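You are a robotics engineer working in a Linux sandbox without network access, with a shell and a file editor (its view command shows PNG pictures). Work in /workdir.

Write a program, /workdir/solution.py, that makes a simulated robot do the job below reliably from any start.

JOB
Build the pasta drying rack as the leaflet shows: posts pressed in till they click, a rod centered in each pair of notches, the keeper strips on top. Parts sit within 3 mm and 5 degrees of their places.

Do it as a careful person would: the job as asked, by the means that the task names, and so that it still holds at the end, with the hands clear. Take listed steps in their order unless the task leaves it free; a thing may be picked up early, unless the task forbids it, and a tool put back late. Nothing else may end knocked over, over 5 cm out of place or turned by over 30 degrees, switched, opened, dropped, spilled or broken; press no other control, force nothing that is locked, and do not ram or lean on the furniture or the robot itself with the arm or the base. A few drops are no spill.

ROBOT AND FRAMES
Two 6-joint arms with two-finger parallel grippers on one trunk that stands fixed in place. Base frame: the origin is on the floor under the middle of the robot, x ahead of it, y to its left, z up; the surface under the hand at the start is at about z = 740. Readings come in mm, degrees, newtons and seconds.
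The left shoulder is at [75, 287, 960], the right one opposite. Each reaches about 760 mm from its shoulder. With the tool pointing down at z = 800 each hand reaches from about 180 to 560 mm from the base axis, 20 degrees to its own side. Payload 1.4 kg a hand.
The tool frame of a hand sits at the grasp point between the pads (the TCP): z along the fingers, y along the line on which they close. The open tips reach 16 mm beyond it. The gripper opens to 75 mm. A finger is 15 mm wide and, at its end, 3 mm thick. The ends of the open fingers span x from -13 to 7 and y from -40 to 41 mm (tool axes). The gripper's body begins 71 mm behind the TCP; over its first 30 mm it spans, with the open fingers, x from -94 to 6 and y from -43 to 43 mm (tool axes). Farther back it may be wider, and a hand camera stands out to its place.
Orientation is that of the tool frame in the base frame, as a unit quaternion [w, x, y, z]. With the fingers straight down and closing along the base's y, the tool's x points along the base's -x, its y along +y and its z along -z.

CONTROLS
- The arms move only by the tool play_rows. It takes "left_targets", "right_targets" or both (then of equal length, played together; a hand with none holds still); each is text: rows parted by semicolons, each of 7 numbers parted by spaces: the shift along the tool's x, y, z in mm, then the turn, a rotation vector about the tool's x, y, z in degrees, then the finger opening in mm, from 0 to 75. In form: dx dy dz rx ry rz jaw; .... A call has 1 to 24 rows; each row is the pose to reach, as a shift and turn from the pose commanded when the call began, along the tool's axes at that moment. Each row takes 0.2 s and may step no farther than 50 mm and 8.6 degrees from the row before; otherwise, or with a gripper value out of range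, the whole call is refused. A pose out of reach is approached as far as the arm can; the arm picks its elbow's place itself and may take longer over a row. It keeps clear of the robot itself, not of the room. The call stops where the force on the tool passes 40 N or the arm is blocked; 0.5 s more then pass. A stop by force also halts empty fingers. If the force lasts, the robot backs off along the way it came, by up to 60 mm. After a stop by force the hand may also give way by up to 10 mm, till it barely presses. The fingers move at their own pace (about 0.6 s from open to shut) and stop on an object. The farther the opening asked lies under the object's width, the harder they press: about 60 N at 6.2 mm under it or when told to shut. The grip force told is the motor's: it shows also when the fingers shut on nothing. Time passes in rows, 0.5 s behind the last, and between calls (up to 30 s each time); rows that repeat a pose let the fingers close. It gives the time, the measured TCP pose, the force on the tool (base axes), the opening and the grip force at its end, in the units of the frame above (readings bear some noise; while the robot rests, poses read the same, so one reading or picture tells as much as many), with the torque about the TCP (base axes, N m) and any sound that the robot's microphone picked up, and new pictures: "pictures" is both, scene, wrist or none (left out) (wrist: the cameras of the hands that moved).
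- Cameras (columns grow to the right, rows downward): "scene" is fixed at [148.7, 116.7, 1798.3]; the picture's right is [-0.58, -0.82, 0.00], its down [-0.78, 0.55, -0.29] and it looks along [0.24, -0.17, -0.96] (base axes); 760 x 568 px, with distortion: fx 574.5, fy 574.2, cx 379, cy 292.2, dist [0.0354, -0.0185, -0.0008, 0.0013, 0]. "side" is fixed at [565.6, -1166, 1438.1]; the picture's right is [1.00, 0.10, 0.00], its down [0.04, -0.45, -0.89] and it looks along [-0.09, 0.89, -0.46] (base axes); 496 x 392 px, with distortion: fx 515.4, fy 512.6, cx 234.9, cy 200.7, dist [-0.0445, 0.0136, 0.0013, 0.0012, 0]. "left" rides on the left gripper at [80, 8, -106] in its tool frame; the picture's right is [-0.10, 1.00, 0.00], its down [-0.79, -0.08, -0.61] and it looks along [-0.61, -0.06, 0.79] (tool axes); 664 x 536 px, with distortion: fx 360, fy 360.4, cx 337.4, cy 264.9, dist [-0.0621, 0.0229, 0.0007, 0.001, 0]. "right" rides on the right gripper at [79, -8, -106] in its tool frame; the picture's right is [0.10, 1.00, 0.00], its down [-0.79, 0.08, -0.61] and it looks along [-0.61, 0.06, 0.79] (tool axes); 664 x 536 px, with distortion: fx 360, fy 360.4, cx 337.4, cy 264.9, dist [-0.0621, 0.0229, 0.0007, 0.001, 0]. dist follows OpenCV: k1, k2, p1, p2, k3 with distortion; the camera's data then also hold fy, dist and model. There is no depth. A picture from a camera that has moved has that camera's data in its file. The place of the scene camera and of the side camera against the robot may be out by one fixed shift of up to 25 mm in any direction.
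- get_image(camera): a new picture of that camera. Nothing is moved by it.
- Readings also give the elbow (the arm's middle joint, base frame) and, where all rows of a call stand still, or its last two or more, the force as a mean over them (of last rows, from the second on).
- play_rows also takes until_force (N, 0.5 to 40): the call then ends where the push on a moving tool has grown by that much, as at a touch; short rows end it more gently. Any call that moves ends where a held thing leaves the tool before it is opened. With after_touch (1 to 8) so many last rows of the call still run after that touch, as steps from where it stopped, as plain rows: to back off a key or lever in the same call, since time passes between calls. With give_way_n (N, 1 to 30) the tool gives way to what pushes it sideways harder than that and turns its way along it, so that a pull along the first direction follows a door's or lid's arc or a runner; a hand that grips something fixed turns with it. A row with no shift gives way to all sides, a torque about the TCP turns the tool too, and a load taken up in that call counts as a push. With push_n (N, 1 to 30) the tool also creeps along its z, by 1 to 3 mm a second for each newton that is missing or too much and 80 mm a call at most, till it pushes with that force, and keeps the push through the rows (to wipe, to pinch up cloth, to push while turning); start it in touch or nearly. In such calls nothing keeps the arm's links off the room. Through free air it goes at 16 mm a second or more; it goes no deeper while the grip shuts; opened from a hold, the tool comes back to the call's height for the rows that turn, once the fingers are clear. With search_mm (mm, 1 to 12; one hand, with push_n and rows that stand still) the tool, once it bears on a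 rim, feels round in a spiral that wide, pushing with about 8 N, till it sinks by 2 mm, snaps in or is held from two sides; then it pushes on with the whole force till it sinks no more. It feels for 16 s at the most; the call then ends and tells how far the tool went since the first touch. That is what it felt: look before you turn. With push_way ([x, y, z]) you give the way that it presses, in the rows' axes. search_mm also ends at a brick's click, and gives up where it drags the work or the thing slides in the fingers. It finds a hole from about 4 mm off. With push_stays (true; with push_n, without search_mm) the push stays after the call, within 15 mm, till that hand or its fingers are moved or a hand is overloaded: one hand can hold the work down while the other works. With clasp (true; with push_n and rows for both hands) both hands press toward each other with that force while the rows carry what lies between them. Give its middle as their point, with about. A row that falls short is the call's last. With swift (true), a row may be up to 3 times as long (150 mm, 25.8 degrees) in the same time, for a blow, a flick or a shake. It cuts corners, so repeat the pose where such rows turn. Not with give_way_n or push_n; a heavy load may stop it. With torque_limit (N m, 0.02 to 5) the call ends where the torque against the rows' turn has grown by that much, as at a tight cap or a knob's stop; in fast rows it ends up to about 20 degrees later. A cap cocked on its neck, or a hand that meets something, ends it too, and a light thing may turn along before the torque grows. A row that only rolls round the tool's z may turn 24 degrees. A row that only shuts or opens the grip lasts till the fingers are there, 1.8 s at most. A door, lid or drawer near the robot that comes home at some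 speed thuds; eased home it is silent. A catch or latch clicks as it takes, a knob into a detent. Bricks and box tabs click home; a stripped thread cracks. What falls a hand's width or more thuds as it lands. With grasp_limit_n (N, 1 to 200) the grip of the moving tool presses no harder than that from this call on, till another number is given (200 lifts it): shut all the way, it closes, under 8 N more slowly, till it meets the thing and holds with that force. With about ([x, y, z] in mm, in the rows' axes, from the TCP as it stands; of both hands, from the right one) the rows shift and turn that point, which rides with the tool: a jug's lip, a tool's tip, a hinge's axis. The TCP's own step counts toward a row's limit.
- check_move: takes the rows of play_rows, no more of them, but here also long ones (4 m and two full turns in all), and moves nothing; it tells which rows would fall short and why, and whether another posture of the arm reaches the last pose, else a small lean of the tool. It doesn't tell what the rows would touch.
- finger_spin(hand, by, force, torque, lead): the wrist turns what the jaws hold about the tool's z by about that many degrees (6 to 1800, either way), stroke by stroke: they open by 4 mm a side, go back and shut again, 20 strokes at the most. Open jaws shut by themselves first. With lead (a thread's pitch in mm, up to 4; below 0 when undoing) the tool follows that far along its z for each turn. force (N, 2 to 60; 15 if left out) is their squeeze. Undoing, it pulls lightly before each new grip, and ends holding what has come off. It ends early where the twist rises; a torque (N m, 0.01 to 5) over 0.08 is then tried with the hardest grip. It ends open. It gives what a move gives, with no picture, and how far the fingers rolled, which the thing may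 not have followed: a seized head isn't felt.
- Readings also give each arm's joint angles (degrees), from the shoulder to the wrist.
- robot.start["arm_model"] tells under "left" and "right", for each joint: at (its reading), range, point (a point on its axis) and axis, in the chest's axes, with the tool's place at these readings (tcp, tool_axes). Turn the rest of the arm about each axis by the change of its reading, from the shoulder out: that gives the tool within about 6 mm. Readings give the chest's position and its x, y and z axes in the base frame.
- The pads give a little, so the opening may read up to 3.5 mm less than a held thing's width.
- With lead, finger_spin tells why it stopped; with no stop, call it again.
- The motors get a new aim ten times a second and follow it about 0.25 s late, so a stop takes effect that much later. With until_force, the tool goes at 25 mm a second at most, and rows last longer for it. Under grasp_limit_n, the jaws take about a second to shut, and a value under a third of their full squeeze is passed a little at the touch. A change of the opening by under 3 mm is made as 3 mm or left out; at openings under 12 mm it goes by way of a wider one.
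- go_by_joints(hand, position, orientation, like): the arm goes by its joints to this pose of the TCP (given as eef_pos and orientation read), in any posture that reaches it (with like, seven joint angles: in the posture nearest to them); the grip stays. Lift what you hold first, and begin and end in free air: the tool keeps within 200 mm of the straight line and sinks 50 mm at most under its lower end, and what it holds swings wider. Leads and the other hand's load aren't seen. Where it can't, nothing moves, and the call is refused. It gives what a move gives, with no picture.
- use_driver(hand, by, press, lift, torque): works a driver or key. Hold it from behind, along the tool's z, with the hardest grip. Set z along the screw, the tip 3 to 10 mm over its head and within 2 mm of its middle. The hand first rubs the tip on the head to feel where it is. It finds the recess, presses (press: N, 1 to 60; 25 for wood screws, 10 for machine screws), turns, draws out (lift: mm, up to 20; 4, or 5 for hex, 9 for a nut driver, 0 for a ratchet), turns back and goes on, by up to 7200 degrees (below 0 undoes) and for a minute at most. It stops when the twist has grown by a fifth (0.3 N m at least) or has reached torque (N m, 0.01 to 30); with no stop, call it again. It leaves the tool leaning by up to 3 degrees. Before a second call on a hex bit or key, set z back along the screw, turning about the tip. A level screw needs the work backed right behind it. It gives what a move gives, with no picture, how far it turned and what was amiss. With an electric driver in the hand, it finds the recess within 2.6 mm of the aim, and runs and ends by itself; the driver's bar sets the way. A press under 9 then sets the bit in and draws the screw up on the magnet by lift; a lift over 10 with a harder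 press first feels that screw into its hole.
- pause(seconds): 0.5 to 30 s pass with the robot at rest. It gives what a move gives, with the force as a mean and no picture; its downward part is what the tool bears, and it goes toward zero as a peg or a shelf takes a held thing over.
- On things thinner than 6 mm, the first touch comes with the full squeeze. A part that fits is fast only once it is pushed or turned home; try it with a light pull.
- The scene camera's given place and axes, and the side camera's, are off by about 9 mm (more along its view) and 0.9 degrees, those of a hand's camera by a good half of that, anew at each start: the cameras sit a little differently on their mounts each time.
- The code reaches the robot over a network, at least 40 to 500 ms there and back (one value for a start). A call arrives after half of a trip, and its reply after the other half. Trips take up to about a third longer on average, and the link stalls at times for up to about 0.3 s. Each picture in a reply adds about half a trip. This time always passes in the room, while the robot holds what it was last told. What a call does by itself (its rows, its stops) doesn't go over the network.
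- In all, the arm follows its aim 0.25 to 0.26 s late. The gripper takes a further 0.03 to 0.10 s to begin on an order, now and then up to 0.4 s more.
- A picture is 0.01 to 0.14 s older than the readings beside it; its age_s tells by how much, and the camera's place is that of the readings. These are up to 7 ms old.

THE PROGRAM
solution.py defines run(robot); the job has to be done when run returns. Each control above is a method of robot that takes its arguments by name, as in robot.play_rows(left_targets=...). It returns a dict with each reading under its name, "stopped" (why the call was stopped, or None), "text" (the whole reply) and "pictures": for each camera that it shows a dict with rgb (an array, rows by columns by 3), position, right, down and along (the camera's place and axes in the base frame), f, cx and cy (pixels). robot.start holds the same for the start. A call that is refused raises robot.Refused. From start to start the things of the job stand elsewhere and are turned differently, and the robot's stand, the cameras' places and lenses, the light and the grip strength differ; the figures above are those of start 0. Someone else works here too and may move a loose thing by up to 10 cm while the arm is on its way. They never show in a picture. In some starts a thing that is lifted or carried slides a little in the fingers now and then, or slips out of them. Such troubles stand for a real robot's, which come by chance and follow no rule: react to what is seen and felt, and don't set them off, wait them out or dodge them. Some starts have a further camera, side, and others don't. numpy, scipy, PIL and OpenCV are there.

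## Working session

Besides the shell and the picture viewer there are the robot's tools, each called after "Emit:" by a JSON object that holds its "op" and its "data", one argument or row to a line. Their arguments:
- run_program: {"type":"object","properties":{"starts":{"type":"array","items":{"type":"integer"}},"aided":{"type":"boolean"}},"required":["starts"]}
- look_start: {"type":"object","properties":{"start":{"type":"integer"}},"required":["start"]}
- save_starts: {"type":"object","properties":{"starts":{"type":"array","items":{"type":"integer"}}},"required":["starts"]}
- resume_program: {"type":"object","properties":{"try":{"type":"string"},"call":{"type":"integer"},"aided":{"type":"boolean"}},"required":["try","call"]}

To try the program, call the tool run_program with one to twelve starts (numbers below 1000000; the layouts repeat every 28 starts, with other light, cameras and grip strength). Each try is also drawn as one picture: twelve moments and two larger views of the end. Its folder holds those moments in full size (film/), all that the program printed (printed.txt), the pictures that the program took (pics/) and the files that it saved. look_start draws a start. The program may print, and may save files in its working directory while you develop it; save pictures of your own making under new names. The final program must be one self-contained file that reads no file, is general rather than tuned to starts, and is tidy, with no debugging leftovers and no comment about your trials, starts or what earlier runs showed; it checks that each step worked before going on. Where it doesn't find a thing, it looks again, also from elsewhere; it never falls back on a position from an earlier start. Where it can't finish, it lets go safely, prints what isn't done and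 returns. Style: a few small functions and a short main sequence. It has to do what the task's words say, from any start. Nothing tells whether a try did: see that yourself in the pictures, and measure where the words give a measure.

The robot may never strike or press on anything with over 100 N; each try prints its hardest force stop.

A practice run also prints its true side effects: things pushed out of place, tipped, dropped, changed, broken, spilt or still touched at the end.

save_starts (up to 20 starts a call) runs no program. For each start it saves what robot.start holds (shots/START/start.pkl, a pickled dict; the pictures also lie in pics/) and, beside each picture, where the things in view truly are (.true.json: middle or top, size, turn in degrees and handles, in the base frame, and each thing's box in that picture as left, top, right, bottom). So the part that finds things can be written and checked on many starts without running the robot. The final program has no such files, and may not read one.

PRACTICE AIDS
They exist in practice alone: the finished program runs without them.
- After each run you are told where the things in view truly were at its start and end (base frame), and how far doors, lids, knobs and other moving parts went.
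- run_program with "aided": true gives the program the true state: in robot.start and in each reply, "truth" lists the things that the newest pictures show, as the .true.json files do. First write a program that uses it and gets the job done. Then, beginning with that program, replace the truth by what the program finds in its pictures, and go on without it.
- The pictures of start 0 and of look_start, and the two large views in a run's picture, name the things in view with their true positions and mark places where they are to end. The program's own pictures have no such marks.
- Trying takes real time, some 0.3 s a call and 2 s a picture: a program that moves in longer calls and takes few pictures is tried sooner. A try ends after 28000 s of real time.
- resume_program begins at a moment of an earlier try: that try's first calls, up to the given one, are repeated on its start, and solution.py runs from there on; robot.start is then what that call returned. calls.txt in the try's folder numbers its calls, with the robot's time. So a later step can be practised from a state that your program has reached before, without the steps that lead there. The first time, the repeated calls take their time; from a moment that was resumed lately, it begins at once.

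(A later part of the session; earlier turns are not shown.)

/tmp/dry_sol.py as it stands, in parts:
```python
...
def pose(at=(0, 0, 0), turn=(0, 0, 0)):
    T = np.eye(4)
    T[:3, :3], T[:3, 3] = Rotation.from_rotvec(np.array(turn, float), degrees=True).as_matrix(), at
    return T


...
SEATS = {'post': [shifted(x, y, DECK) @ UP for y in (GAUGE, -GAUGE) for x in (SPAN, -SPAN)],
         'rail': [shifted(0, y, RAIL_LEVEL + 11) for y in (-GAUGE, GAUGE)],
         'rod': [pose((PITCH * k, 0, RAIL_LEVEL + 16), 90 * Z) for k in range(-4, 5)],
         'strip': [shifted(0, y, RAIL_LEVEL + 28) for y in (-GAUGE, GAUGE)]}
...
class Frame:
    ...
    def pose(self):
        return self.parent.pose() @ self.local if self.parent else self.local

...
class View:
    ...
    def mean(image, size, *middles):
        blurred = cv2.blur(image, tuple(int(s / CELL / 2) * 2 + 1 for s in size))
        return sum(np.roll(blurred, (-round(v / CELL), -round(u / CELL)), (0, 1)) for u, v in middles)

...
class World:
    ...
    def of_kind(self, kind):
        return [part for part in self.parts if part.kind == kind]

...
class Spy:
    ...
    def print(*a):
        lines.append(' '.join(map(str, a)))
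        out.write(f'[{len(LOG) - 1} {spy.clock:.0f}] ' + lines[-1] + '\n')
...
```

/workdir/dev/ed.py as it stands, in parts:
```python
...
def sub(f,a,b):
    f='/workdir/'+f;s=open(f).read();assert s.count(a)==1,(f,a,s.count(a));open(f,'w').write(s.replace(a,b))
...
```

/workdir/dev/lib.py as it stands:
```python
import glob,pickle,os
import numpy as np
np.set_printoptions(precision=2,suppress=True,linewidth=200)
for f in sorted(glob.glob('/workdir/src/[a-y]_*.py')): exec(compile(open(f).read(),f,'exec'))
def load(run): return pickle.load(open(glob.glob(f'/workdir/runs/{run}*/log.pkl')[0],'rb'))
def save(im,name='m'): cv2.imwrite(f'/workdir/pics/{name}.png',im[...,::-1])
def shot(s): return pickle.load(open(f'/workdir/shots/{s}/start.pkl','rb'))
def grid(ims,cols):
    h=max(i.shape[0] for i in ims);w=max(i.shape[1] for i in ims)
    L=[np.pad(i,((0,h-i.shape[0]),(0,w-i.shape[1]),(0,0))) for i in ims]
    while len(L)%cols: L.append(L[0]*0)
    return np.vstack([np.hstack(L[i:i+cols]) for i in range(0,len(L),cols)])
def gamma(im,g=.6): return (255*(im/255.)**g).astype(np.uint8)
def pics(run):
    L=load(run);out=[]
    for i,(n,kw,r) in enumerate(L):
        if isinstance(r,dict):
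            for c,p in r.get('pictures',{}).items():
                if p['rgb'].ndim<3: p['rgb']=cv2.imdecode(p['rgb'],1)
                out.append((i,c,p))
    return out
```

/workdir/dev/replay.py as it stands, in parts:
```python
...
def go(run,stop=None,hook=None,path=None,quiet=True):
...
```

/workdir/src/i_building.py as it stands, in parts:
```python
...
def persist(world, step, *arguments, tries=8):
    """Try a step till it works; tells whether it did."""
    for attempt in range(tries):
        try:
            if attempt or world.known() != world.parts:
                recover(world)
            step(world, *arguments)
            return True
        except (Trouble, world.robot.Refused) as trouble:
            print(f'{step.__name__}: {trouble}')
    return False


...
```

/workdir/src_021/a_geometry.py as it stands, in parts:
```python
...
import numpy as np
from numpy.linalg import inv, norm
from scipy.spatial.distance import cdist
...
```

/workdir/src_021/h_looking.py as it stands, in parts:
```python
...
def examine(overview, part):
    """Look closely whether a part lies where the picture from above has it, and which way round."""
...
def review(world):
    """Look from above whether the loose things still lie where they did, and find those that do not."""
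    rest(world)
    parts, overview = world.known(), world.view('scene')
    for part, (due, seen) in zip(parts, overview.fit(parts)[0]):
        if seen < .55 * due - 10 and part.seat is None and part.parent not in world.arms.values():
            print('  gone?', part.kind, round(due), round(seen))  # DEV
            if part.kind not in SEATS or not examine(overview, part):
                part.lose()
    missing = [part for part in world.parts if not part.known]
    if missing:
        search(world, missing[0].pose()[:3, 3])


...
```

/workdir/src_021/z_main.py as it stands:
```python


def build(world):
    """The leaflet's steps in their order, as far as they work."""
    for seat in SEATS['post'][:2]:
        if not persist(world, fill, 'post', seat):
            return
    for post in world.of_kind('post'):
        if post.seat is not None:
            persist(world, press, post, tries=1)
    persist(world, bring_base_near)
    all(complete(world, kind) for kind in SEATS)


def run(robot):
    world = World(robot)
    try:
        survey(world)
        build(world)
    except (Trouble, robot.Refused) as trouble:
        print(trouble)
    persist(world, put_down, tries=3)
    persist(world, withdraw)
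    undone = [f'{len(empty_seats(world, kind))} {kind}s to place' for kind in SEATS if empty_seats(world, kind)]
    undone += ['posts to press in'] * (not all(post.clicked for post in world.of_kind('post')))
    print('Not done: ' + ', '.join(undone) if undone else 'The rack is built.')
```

```bash
cd /workdir; for s in 43 44 45 46; do echo == $s; grep -E "MOVED|examined|: |gone|realigned" runs/023_start$s/dev.txt | cut -c1-150 | head -40; done
```

```text
== 43
[30 81] MOVED holder [ 472.73 -373.7   739.85] [-46.34 -44.33   0.  ] [0.   0.   3.76]
[34 91]   realigned 8 11
[41 104]   realigned -4 4
[67 142] MOVED base [445.69  25.17 740.36] [61.06 12.31  0.  ] [0.   0.   1.48]
[74 166]   realigned -84 4
[74 166]   realigned -84 2
[74 166]   realigned -84 2
[74 166] fill: a post is not where it was
[78 188]   gone? holder 67 9
[78 188]   gone? post 54 2
[80 194]   examined post False 122 0 [ 330.81 -437.78  763.86] [ 0. -0.  1.] [-0.99 -0.14  0.  ]
[80 194]   gone? post 53 0
[82 199]   realigned -60 0
[82 199]   examined post False 50 3 [ 400.04 -427.61  703.61] [ 0.   -0.01  1.  ] [-0.99 -0.14  0.  ]
[86 212]   examined post True 146 95 [ 375.92 -387.09  764.3 ] [0. 0. 1.] [-1.   -0.08  0.  ]
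[88 218]   realigned 60 26
[88 218]   examined post True 68 52 [ 445.68 -381.98  768.07] [0.01 0.   1.  ] [-1.   -0.08  0.01]
[91 227]   examined post True 139 134 [ 585.3  -371.38  764.03] [-0. -0.  1.] [-1.   -0.07 -0.  ]
[97 246]   realigned -4 8
[362 726] MOVED rail [412.3  432.49 774.86] [17.8  81.77  0.  ] [0.   0.   2.54]
[365 732] fill: a rail is not where it was
[455 937] fill: no way to bring a rail to its place
[486 1013] fill: no way to bring a rail to its place
[516 1087] fill: no way to bring a rail to its place
[546 1166] fill: no way to bring a rail to its place
[576 1244] fill: no way to bring a rail to its place
[607 1324] fill: no way to bring a rail to its place
[638 1402] fill: no way to bring a rail to its place
[669 1476] fill: no way to bring a rail to its place
[733 1652] Not done: 1 rails to place, 9 rods to place, 2 strips to place
== 44
[30 80] MOVED base [415.81 161.14 740.15] [-33.41 -12.62   0.  ] [ 0.    0.   10.16]
[68 137] MOVED holder [ 373.66 -227.02  739.96] [68.62 13.62  0.  ] [  0.     0.   -12.05]
[137 263]   gone? holder 59 4
[137 263]   gone? post 42 0
[139 268]   examined post False 173 0 [ 529.93 -216.98  764.24] [ 0. -0.  1.] [-1.    0.07  0.  ]
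[143 278]   examined post True 132 128 [ 459.8  -212.26  764.4 ] [ 0. -0.  1.] [-0.99 -0.14  0.  ]
[206 412] fill: a post is not where it was
[212 436]   realigned -36 1
[212 436]   examined post False 202 10 [ 237.7  -376.79  758.97] [0.48 0.87 0.13] [-0.07 -0.11  0.99]
[214 450]   examined post False 201 12 [ 237.74 -376.6   759.22] [0.48 0.87 0.13] [-0.07 -0.11  0.99]
[276 586]   gone? holder 54 11
[286 611]   realigned -28 2
[357 746] MOVED rail [194.6  226.85 751.15] [-0.23 67.04  0.  ] [ 0.    0.   12.58]
[407 832]   realigned -24 2
[407 832]   realigned -68 2
[407 832]   realigned -20 1
[407 832] fill: a rail is not where it was
[415 867]   examined rail True 208 203 [193.65 226.2  751.32] [-0.  1.  0.] [ 0.01 -0.    1.  ]
[475 996] MOVED rod [414.76 534.39 758.01] [44.2  24.29  0.  ] [  0.     0.   -10.82]
[479 1007] fill: a rod is not where it was
[482 1022]   gone? rod 63 19
[484 1027]   realigned -20 18
[484 1027]   realigned -24 21
[484 1027]   examined rod False 136 136 [383.46 519.42 757.66] [-0.42  0.91 -0.  ] [-0.  0.  1.]
[484 1027]   gone? rod 65 0
[486 1035]   examined rod False 67 54 [595.01 598.79 760.2 ] [-0.25  0.97 -0.  ] [0. 0. 1.]
[486 1035]   gone? rod 65 9
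[488 1043]   examined rod True 107 86 [541.86 593.85 760.67] [-0.41  0.91 -0.05] [-0.02  0.05  1.  ]
[488 1043]   gone? rod 64 17
[490 1052]   examined rod True 131 125 [508.   578.72 757.9 ] [-0.42  0.91 -0.  ] [0. 0. 1.]
[490 1052]   gone? rod 64 19
[492 1060]   examined rod True 101 99 [478.14 565.02 757.97] [-0.42  0.91 -0.  ] [0. 0. 1.]
[492 1060]   gone? rod 63 15
[494 1066]   examined rod True 95 95 [446.5 550.1 758. ] [-0.42  0.91 -0.  ] [-0.  0.  1.]
[494 1066]   gone? rod 62 9
[496 1072]   realigned -28 5
[496 1072]   realigned -28 5
[496 1072]   examined rod True 93 93 [351.29 505.13 758.12] [-0.42  0.91 -0.  ] [-0.  0.  1.]
[496 1072]   gone? rod 63 13
[498 1079]   examined rod True 131 131 [446.72 550.12 757.84] [-0.42  0.91 -0.  ] [-0.  0.  1.]
== 45
[30 95] MOVED holder [ 392.33 -368.13  739.75] [  7.75 -40.64   0.  ] [0.   0.   0.24]
[34 104] fill: a post is not where it was
[37 120]   gone? holder 55 8
[37 120]   gone? post 59 0
[39 127]   realigned -36 10
[39 127]   examined post True 50 7 [ 296.52 -414.57  733.92] [-0.  0.  1.] [-1.   -0.07 -0.  ]
[39 127]   gone? post 58 0
[41 133]   realigned -32 4
[41 133]   examined post False 112 46 [ 366.87 -409.99  733.5 ] [-0. -0.  1.] [-1.   -0.07 -0.  ]
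[41 133]   gone? post 59 4
[43 139]   realigned -44 5
[43 139]   examined post False 155 15 [ 506.03 -400.41  719.92] [ 0. -0.  1.] [-1.   -0.07  0.  ]
[47 152]   realigned 20 35
[47 152]   examined post True 122 96 [ 304.58 -393.23  764.43] [ 0. -0.  1.] [-1.   -0.09  0.  ]
[49 159]   examined post False 91 23 [ 374.76 -386.51  739.38] [-0.01 -0.04  1.  ] [-1.   -0.09 -0.01]
[51 165]   examined post True 77 65 [ 374.57 -386.92  764.14] [ 0. -0.  1.] [-1.   -0.09  0.  ]
[53 172]   examined post True 118 102 [ 444.58 -380.61  764.05] [-0. -0.  1.] [-1.   -0.09 -0.  ]
[55 178]   realigned 44 33
[55 178]   examined post True 83 80 [ 514.04 -374.7   765.89] [0. 0. 1.] [-1.   -0.09  0.  ]
[85 236] MOVED base [380.24  -2.47 740.3 ] [69.75  9.18  0.  ] [0. 0. 0.]
[98 276] fill: the base has moved
[356 864] MOVED rail [ 450.45 -482.64  750.72] [-19.32 -29.38   0.  ] [0.  0.  7.9]
[390 936]   realigned 20 22
[418 996] MOVED rod [348.71 340.9  758.06] [-9.94 48.04  0.  ] [ 0.    0.   13.37]
[423 1010] fill: a rod is not where it was
[426 1023]   gone? rod 75 9
[428 1030]   examined rod False 150 150 [210.89 354.56 761.62] [ 0.05  0.99 -0.13] [-0.01  0.13  0.99]
[428 1030]   gone? rod 76 15
[430 1037]   realigned -20 1
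[430 1037]   realigned -28 2
[430 1037]   examined rod False 152 152 [248.12 348.5  769.74] [ 0.06  0.99 -0.13] [-0.01  0.13  0.99]
[430 1037]   gone? rod 78 11
[432 1048]   realigned -68 26
[432 1048]   realigned -68 25
[432 1048]   examined rod True 69 69 [420.85 330.03 771.68] [ 0.09  0.99 -0.1 ] [0.   0.1  0.99]
[432 1048]   gone? rod 77 18
[434 1058]   realigned -36 4
[434 1058]   realigned -36 4
[434 1058]   examined rod True 167 167 [279.22 348.14 757.65] [ 0.11  0.99 -0.  ] [-0.02  0.    1.  ]
[434 1058]   gone? rod 80 9
== 46
[30 81] MOVED holder [ 440.39 -412.74  739.88] [61.85  1.43  0.  ] [ 0.    0.   10.94]
[35 92] fill: a post is not where it was
[38 105]   gone? holder 60 9
[38 105]   gone? post 44 8
[41 112]   realigned 36 7
[41 112]   examined post False 141 5 [ 523.83 -435.48  800.74] [0. 0. 1.] [ 1.   -0.03 -0.  ]
[41 112]   gone? post 44 11
[43 118]   realigned 12 1
[43 118]   examined post False 196 15 [ 454.18 -433.71  775.89] [ 0. -0.  1.] [ 1.   -0.03 -0.  ]
[47 131]   examined post True 146 140 [ 522.13 -454.66  764.81] [ 0. -0.  1.] [ 0.98 -0.22 -0.  ]
[49 136]   examined post True 143 126 [ 453.76 -439.75  764.14] [ 0. -0.  1.] [ 0.98 -0.22 -0.  ]
[51 142]   examined post True 111 97 [ 385.45 -424.37  764.29] [ 0. -0.  1.] [ 0.98 -0.22 -0.  ]
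[81 184] MOVED base [589.28 -33.24 740.3 ] [  7.55 -44.54   0.  ] [  0.     0.   -10.33]
[426 741] MOVED rod [464.49 320.54 758.07] [35.4   8.12  0.  ] [0.   0.   4.81]
[432 759]   realigned -4 0
[432 759] fill: a rod is not where it was
[435 774]   gone? rod 64 21
[437 779]   examined rod True 95 95 [364.65 353.92 756.98] [ 0.3   0.95 -0.04] [0.01 0.03 1.  ]
[437 779]   gone? rod 66 0
[439 786]   realigned -32 11
[439 786]   realigned -28 9
[439 786]   examined rod True 63 59 [598.38 277.18 757.99] [ 0.31  0.95 -0.02] [0.01 0.02 1.  ]
[439 786]   gone? rod 65 21
[441 794]   realigned -20 11
[441 794]   realigned -20 17
[441 794]   examined rod False 167 123 [562.84 289.63 755.6 ] [ 0.31  0.95 -0.02] [0.01 0.02 1.  ]
[441 794]   gone? rod 66 22
[443 802]   realigned -24 16
[443 802]   realigned -24 21
[443 802]   examined rod True 161 134 [598.91 282.21 735.04] [ 0.31  0.95 -0.  ] [0. 0. 1.]
[443 802]   gone? rod 65 22
[445 810]   examined rod True 100 97 [431.36 331.04 757.79] [ 0.31  0.95 -0.  ] [-0.  0.  1.]
[445 810]   gone? rod 65 21
[447 817]   examined rod True 167 167 [430.74 331.43 756.91] [0.31 0.95 0.  ] [-0.  0.  1.]
[447 817]   gone? rod 65 17
[449 823]   realigned -20 26
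[449 823]   realigned -20 26
[449 823]   examined rod True 167 162 [531.35 298.55 757.73] [ 0.31  0.95 -0.  ] [-0.  0.  1.]
[449 823]   gone? rod 65 20
[451 830]   examined rod True 131 131 [497.89 309.64 757.45] [ 0.31  0.95 -0.  ] [-0.  0.  1.]
```

```bash
cd /workdir/dev; export PYTHONPATH=$PYTHONPATH:/workdir/dev OMP_NUM_THREADS=1 OPENBLAS_NUM_THREADS=1; cat > fin.py <<'EOF'
import pickle,sys,glob,numpy as np
np.set_printoptions(precision=1,suppress=True,linewidth=200)
for d in sorted(sum([glob.glob('/workdir/runs/%s*'%a) for a in sys.argv[1:]],[])):
    try: L=pickle.load(open(d+'/log.pkl','rb'))
    except Exception as e: continue
    last={}
    for n,kw,r in L:
        if isinstance(r,dict):
            for t in r.get('truth',[]) or []: last[t.get('id',t['name'])]=t
    if not last: continue
    T=max((r['truth'] for n,kw,r in L[-14:] if isinstance(r,dict) and r.get('truth')),key=len,default=None)
    if not T: continue
    b=[t for t in T if 'base' in t['name']]
    if not b: continue
    b=b[0];a=np.radians(b['yaw']);R=np.array([[np.cos(a),np.sin(a)],[-np.sin(a),np.cos(a)]])
    P=np.array([R@(np.array(t['centre'][:2])-b['centre'][:2]) for t in T if 'rod' in t['name'] and t['centre'][2]>960])
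    if len(P): print(d[-12:],b['centre'],b['yaw'],P[np.argsort(P[:,0]),1])
EOF
python fin.py 023 017 018 019; ls ../runs/023_start44; cat ../runs/023_start44/*.json 2>/dev/null | head -5
```

```text
/017_start29 [357.0, 58.0, 753.0] -89.0 [ 0.2  1.7  0.1 -0.4  0.   0.4 -0.1 -0.7 -0.2]
/017_start30 [348.0, 125.0, 753.0] -88.0 [-0.5  0.4 -0.8 -0.9 -1.  -1.1 -1.2 -0.3 -1.4]
/017_start38 [359.0, 188.0, 753.0] -90.0 [ 1.  1.  1.  1.  1.  1.  1. -1. -1.]
/017_start42 [354.0, 167.0, 753.0] -88.0 [ 0.5  1.4 -0.8  0.1  1.  -1.1 -0.2 -1.4  0.5]
/017_start45 [367.0, 15.0, 753.0] -92.0 [-0.5 -0.4 -0.2 -0.1 -1.  -0.9 -0.8 -0.6 -0.5]
/017_start46 [392.0, -10.0, 753.0] -90.0 [ 0. -1.  1. -1.  0. -1. -2. -2. -2.]
/017_start47 [358.0, -45.0, 753.0] -90.0 [-1. -1. -1.  0.  1.  2.  1. -0.  2.]
/017_start50 [361.0, 141.0, 753.0] -90.0 [ 0. -1. -2. -2. -1. -1. -1. -0. -1.]
/017_start52 [347.0, 165.0, 753.0] -91.0 [-0.3  0.3 -1.1 -1.6  0.  -0.4 -0.9  0.7 -1.8]
/017_start53 [356.0, 160.0, 753.0] -88.0 [ 0.4 -0.7  0.2  1.1 -1.  -0.2 -0.3 -0.4  0.5]
/018_start43 [359.0, 34.0, 753.0] -92.0 [-2.1 -1.  -0.9 -0.8  0.4 -0.5]
/018_start55 [346.0, 24.0, 753.0] -91.0 [  0.8   0.3   0.9  -0.5   0.   -0.4 -64.9   0.7  -0.8]
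/018_start59 [396.0, 66.0, 753.0] -89.0 [-14.8  -0.1  -0.7   0.7]
/023_start44 [365.0, 153.0, 753.0] -91.0 [ 1.8  1.3  0.9  0.4 -1.   1.6  0.1 -2.3  0.2]
/023_start45 [338.0, 14.0, 753.0] -92.0 [ 0.5  0.6  0.8 -0.2  0.   0.1  0.2  0.4 -0.6]
/023_start46 [406.0, -12.0, 753.0] -91.0 [-1.2 -0.7 -0.1 -0.6 -1.   1.5  1.1 -0.3  2.2]
calls.txt
dev.txt
film
film.png
log.pkl
pics
printed.txt
solution.py
```

```bash
cd /workdir; for d in runs/023_start44 runs/023_start45 runs/023_start46 runs/021_start1*; do echo $d $(grep "sits rod" $d/dev.txt | tail -9 | awk '{print $5}') '|' $(grep "sits rod" $d/dev.txt | head -9 | awk '{print $5}'); done; cat dev/ax2.py | head -30
```

```text
runs/023_start44 1.59 0.41 0.55 0.38 0.71 0.72 1.31 0.53 0.8 | 0.46 1.16 0.81 1.32 0.89 0.47 0.43 1.05 0.92
runs/023_start45 0.8 0.74 0.62 1.12 0.45 1.05 0.5 0.52 1.49 | 0.49 1.29 0.87 0.43 0.49 0.55 0.79 0.6 0.48
runs/023_start46 1.07 1.16 1.41 1.65 1.26 1.03 0.78 0.86 0.43 | 1.04 1.25 0.72 1.41 0.51 0.43 0.51 0.56 0.59
runs/021_start112 0.93 0.67 0.65 0.97 0.91 1.05 1.11 1.09 0.86 | 1.13 1.29 1.13 0.61 0.61 1.16 1.03 0.96 0.77
runs/021_start113 1.0 0.86 0.48 2.05 0.8 0.4 0.38 0.75 0.71 | 1.05 0.62 0.4 0.43 2.03 0.83 1.12 0.48 1.66
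runs/021_start114 1.48 0.35 1.12 0.9 0.99 1.21 0.84 1.25 0.5 | 1.23 0.73 0.81 0.2 1.19 0.92 0.79 0.69 0.2
runs/021_start115 0.54 1.01 1.35 0.73 0.46 1.44 0.29 0.9 0.53 | 0.26 0.88 0.33 0.68 0.73 0.74 1.1 0.89 0.74
runs/021_start116 0.69 0.71 0.81 0.76 0.79 0.88 1.24 0.99 1.01 | 1.01 1.46 0.67 0.79 0.84 0.77 0.79 1.0 0.83
runs/021_start117 0.81 2.29 1.14 1.29 0.79 1.54 0.97 1.65 1.14 | 1.68 0.74 0.77 0.8 0.7 1.34 1.08 0.49 0.85
runs/021_start118 0.29 0.92 0.46 1.26 1.53 0.63 0.51 0.54 0.51 | 0.29 1.2 0.35 1.01 0.49 1.32 0.87 1.22 0.57
runs/021_start119 0.76 1.52 1.51 0.9 1.02 0.54 0.82 0.54 1.1 | 0.61 0.55 1.12 1.03 1.15 0.65 0.72 0.39 1.2
runs/021_start120 2.06 1.24 0.91 2.18 0.95 0.57 1.31 1.49 1.35 | 0.91 0.45 0.97 1.0 0.8 1.61 0.23 1.1 1.64
runs/021_start121 0.51 0.59 1.02 0.74 0.72 1.46 0.72 0.79 1.18 | 0.86 0.85 0.88 0.63 0.72 1.45 0.76 0.37 1.13
runs/021_start122 1.2 1.61 0.89 1.53 0.56 0.65 0.74 0.67 0.99 | 0.82 0.57 0.4 1.49 0.41 1.07 1.24 0.78 1.32
runs/021_start129 0.47 0.9 0.67 0.48 0.75 1.48 0.63 0.94 0.59 | 0.97 0.49 0.84 0.74 0.44 0.73 0.98 1.01 0.41
"""ax2.py RUN call shift : overlays of a part at a confirm, as fitted and shifted"""
from lib import *
import replay,sys
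new=replay.module('/tmp/dry_sol.py');run,call,sh=sys.argv[1],int(sys.argv[2]),float(sys.argv[3])
r=replay.Replay(run);m=replay.module(r.dir+'/solution.py');m.print=lambda *a,**k:None
m.View.agreement=new.View.agreement;got=[];view=m.World.view
def v2(w,n): got.append(view(w,n));return got[-1]
m.World.view=v2
def c2(w,part,cams,*a,c=m.confirm):
    got.clear();ok=c(w,part,cams,*a)
    if r.i>=call:
        home=part.local;ims=[]
        for s in (0,sh):
            part.local=home@shifted(s,0,0);print(s,cams,[round(v.agreement(part),1) for v in got])
            for v in got:
                im=replay.overlay(m,v,[part],2);px=v.edges([part])[0]
                c=np.clip((px.mean(0)*2).astype(int) if len(px) else np.array([400,400]),300,np.array(im.shape[1::-1])-300)
                ims.append(im[c[1]-300:c[1]+300,c[0]-300:c[0]+300])
        save(grid(ims,len(got)));raise replay.End
    return ok
m.confirm=c2
try: m.real_run(m.Spy(r))
except replay.End: pass
```

```bash
cd /workdir/dev; cat replay.py; cat axial.py | head -30
```

```text
"""re-runs a try's own solution on its logged replies; hooks see every fit"""
import importlib.util,os,sys,glob,pickle,cv2,numpy as np
np.set_printoptions(precision=2,suppress=True,linewidth=200)
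class End(BaseException): pass
class Replay:
    class Refused(Exception): pass
    def __init__(s,run,stop=None):
        s.dir=glob.glob(f'/workdir/runs/{run}*')[0]
        s.L=pickle.load(open(s.dir+'/log.pkl','rb'));s.start=s.L[0][2];s.i=0;s.stop=stop or len(s.L)
    def __getattr__(s,name):
        def call(**kw):
            s.i+=1
            if s.i>=min(s.stop,len(s.L)): raise End
            n,k,r=s.L[s.i]
            if n!=name: print('DIVERGED at',s.i,n,name);raise End
            if isinstance(r,str): raise s.Refused(r)
            r=dict(r);r['pictures']={c:dict(p,rgb=cv2.imdecode(p['rgb'],1)) for c,p in r['pictures'].items()}
            return r
        return call
def module(path):
    sp=importlib.util.spec_from_file_location('sol',path);m=importlib.util.module_from_spec(sp);sp.loader.exec_module(m);return m
def overlay(m,v,parts=None,scale=1,g=.75):
    w=v.world;parts=parts or [p for p in w.parts if p.known]
    im=cv2.resize((255*np.minimum(v.image/255,1)**g).astype(np.uint8),None,fx=scale,fy=scale,interpolation=cv2.INTER_CUBIC)
    px,n,sort,owner,wt,J=v.edges(parts)
    if len(px):
        where,like=m.edge_candidates(v.image,px,n,sort,4);miss,tr=m.nearest_edges(where,like,.8);hit=(tr>.12)&(abs(miss)<1.3)
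        for p,h in zip(px,hit): cv2.circle(im,tuple(np.round(((p+.5)*scale-.5)*8).astype(int)),8 if scale>1 else 5,(0,255,0) if h else (255,0,0),-1,cv2.LINE_AA,3)
    return im
def go(run,stop=None,hook=None,path=None,quiet=True):
    r=Replay(run,stop);m=module(path or r.dir+'/solution.py');box={}
    init=m.World.__init__
    def init2(s,*a): box['w']=s;init(s,*a)
    m.World.__init__=init2
    fit=m.View.fit
    def fit2(s,*a,**k):
        t=fit(s,*a,**k)
        if hook: hook(m,s,r.i,t)
        return t
    m.View.fit=fit2
    if quiet: m.print=lambda *a,**k:None
    try: m.real_run(m.Spy(r))
    except End: pass
    except m.Trouble as e: print('Trouble',e)
    return m,box.get('w'),r
"""axial.py RUN... : what the lengthwise search says at each confirm of logged tries; also dumps states after losses"""
from lib import *
import replay,sys,time,pickle
new=replay.module('/tmp/dry_sol.py')
for run in sys.argv[1:]:
    r=replay.Replay(run);m=replay.module(r.dir+'/solution.py');m.print=lambda *a,**k:None
    m.View.agreement=new.View.agreement;got=[];view=m.World.view;out=[];T=[0,0]
    def v2(w,n): got.append(view(w,n));return got[-1]
    m.World.view=v2
    def c2(w,part,cams,*a,c=m.confirm):
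        got.clear();ok=c(w,part,cams,*a)
        if part.kind!='base':
            s=new.Estimate.saved(w.estimate);t=time.time();new.realign(part,got);T[0]+=time.time()-t;T[1]+=1;new.Estimate.restore(w.estimate,s)
            M=new.realign.last;k=max((k for k in M if k),key=M.get)
            if M[k]>M[0]-4: out.append(f'{r.i}{part.kind[:2]}{"h" if isinstance(part.parent,m.Arm) else ""}:{k}({M[k]-M[0]:.0f})')
        return ok
    m.confirm=c2
    try: m.real_run(m.Spy(r))
    except replay.End: pass
    print(run,T[1],'%.2fs'%(T[0]/T[1]),*out[:40],flush=True)
```

```bash
cd /workdir/dev; export PYTHONPATH=$PYTHONPATH:/workdir/dev OMP_NUM_THREADS=1 OPENBLAS_NUM_THREADS=1; cat > belief.py <<'EOF'
import replay,sys,numpy as np
np.set_printoptions(precision=1,suppress=True,linewidth=200)
for run in sys.argv[1:]:
    m,w,r=replay.go(run);L=r.L
    T=max((x['truth'] for n,kw,x in L[-14:] if isinstance(x,dict) and x.get('truth')),key=len)
    ref=np.array([t['centre'][:2] for t in T if t['centre'][2]>800 and 'rod' not in t['name'] or 'base' in t['name']]);c=np.array([t['centre'][:2] for t in T if any(k in t['name'] for k in('base','rail','strip'))]).mean(0)
    P=np.array([t['centre'][:2] for t in T if 'post' in t['name']])-c
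    yaw=np.radians([t['yaw'] for t in T if 'base' in t['name']][0])
    for _ in range(3):
        R=np.array([[np.cos(yaw),np.sin(yaw)],[-np.sin(yaw),np.cos(yaw)]]);Q=P@R.T;N=np.sign(Q)*[160,62];yaw+=(N[:,0]*Q[:,1]-N[:,1]*Q[:,0]).sum()/(N**2).sum()
    t=(np.array([t['centre'][:2] for t in T if 'rod' in t['name']])-c)@R.T;t=t[np.argsort(t[:,0])]
    B=np.linalg.inv(w.base.pose());b=np.array([(B@p.pose())[:2,3] for p in w.of_kind('rod')])*np.sign(w.base.pose()[:2,0]@R[0]);b=b[np.argsort(b[:,0])]
    print(run,len(P),'true',t[:,1],'believed',b[:,1],'diff',b[:,1]-t[:,1],flush=True)
EOF
(python belief.py 023_start44 017_start47 > /tmp/b1.txt 2>&1 &) ; timeout 570 python belief.py 023_start46 017_start46; cat /tmp/b1.txt
```

```text
023_start46 2 true [ 0.03  0.31  0.62 -0.09 -0.8   1.49  0.79 -0.91  1.38] believed [ 0.7   0.99  1.23  0.68 -0.28  1.59  1.04 -0.77  1.27] diff [ 0.67  0.67  0.61  0.77  0.52  0.1   0.25  0.14 -0.11]
017_start46 2 true [-1.19 -1.84  0.5  -1.15  0.2  -0.45 -1.1  -0.75 -0.4 ] believed [-0.68 -1.02  1.09 -0.61  0.28 -0.1  -0.53 -0.25 -1.19] diff [ 0.51  0.83  0.59  0.54  0.08  0.35  0.58  0.5  -0.79]
023_start44 2 true [ 0.82  0.61  0.41  0.18 -0.99  1.8   0.6  -1.63  1.17] believed [ 0.61  0.25 -0.14 -0.53 -0.74  1.2  -0.06 -1.57  0.32] diff [-0.2  -0.37 -0.55 -0.71  0.25 -0.6  -0.66  0.06 -0.84]
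```

View /workdir/runs/023_start46/film.png

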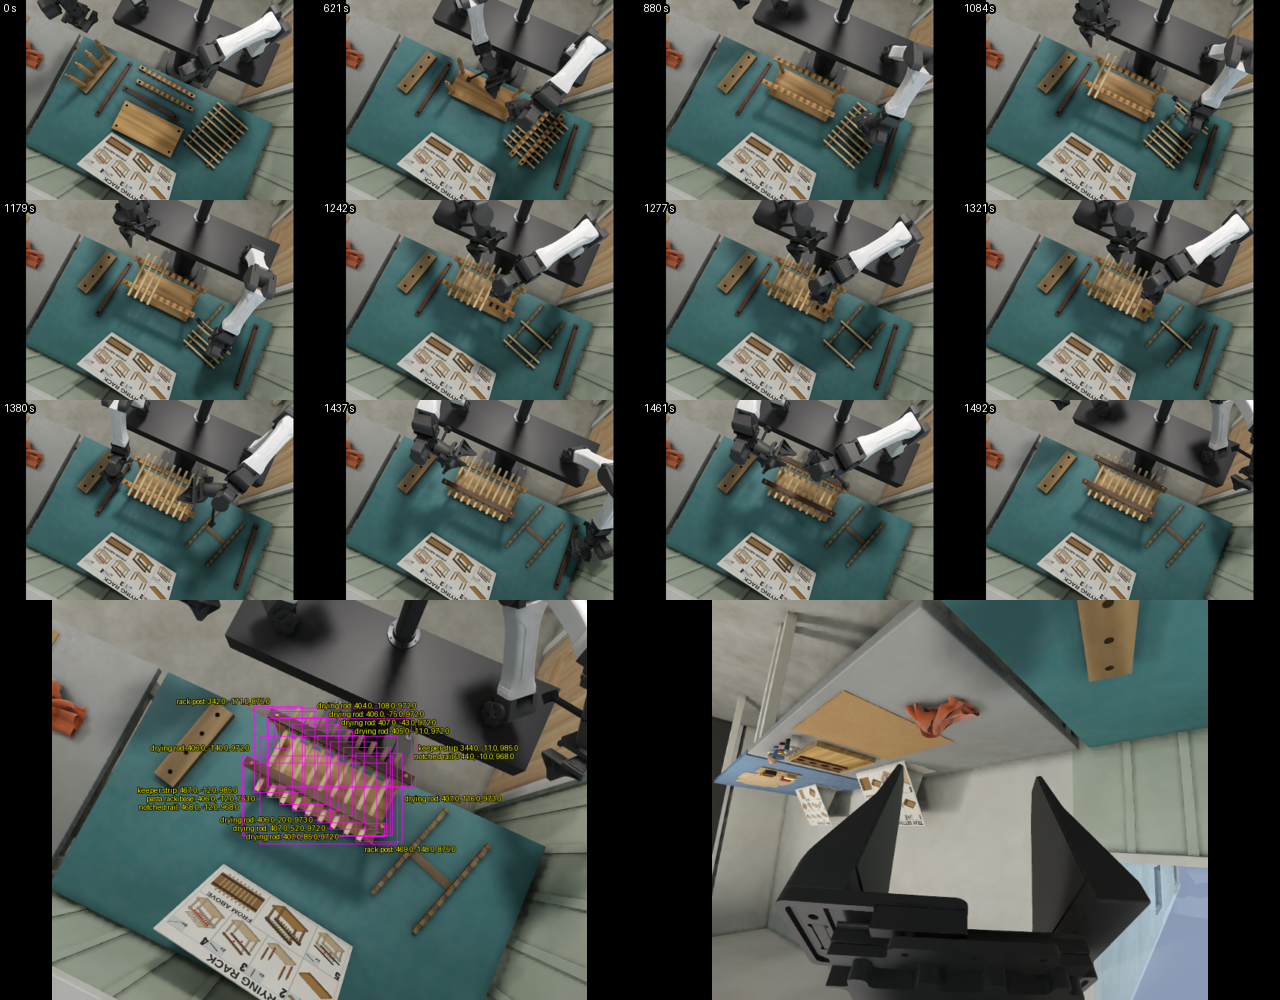

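```bash
cd /workdir/dev; export PYTHONPATH=$PYTHONPATH:/workdir/dev OMP_NUM_THREADS=1 OPENBLAS_NUM_THREADS=1; python - <<'EOF'
from ed import *
sub('src/h_looking.py',"if part.kind not in SEATS or not examine(overview, part):","if part.kind not in SEATS or part.parent and not part.parent.known or not examine(overview, part):")
sub('src/i_building.py',"except (Trouble, world.robot.Refused) as trouble:","except (Trouble, LinAlgError, world.robot.Refused) as trouble:")
sub('src/z_main.py',"except (Trouble, robot.Refused) as trouble:","except (Trouble, LinAlgError, robot.Refused) as trouble:")
sub('src/a_geometry.py',"from numpy.linalg import inv, norm","from numpy.linalg import LinAlgError, inv, norm")
EOF
./mk.sh; cp -r ../src ../src_024; timeout 500 python dry.py 17 16
```

```text
1977 ../solution.py
17 The rack is built. cpu 41 sim 935 r1.7 r1.2 r2.6 r1.4 r4.7 l2.1 l1.9 l1.7 l1.4 l1.3 l1.4 l1.4 l1.4 l1.6 l2.0 r3.9 r2.2 | 1 aside []
16 The rack is built. cpu 45 sim 1012 l2.5 r1.0 l2.6 r1.1 l5.6 r2.8 l1.4 l1.4 l1.4 l1.5 l1.5 l1.6 l1.7 l1.9 l2.1 l6.6 l4.3 | 2 aside []
```

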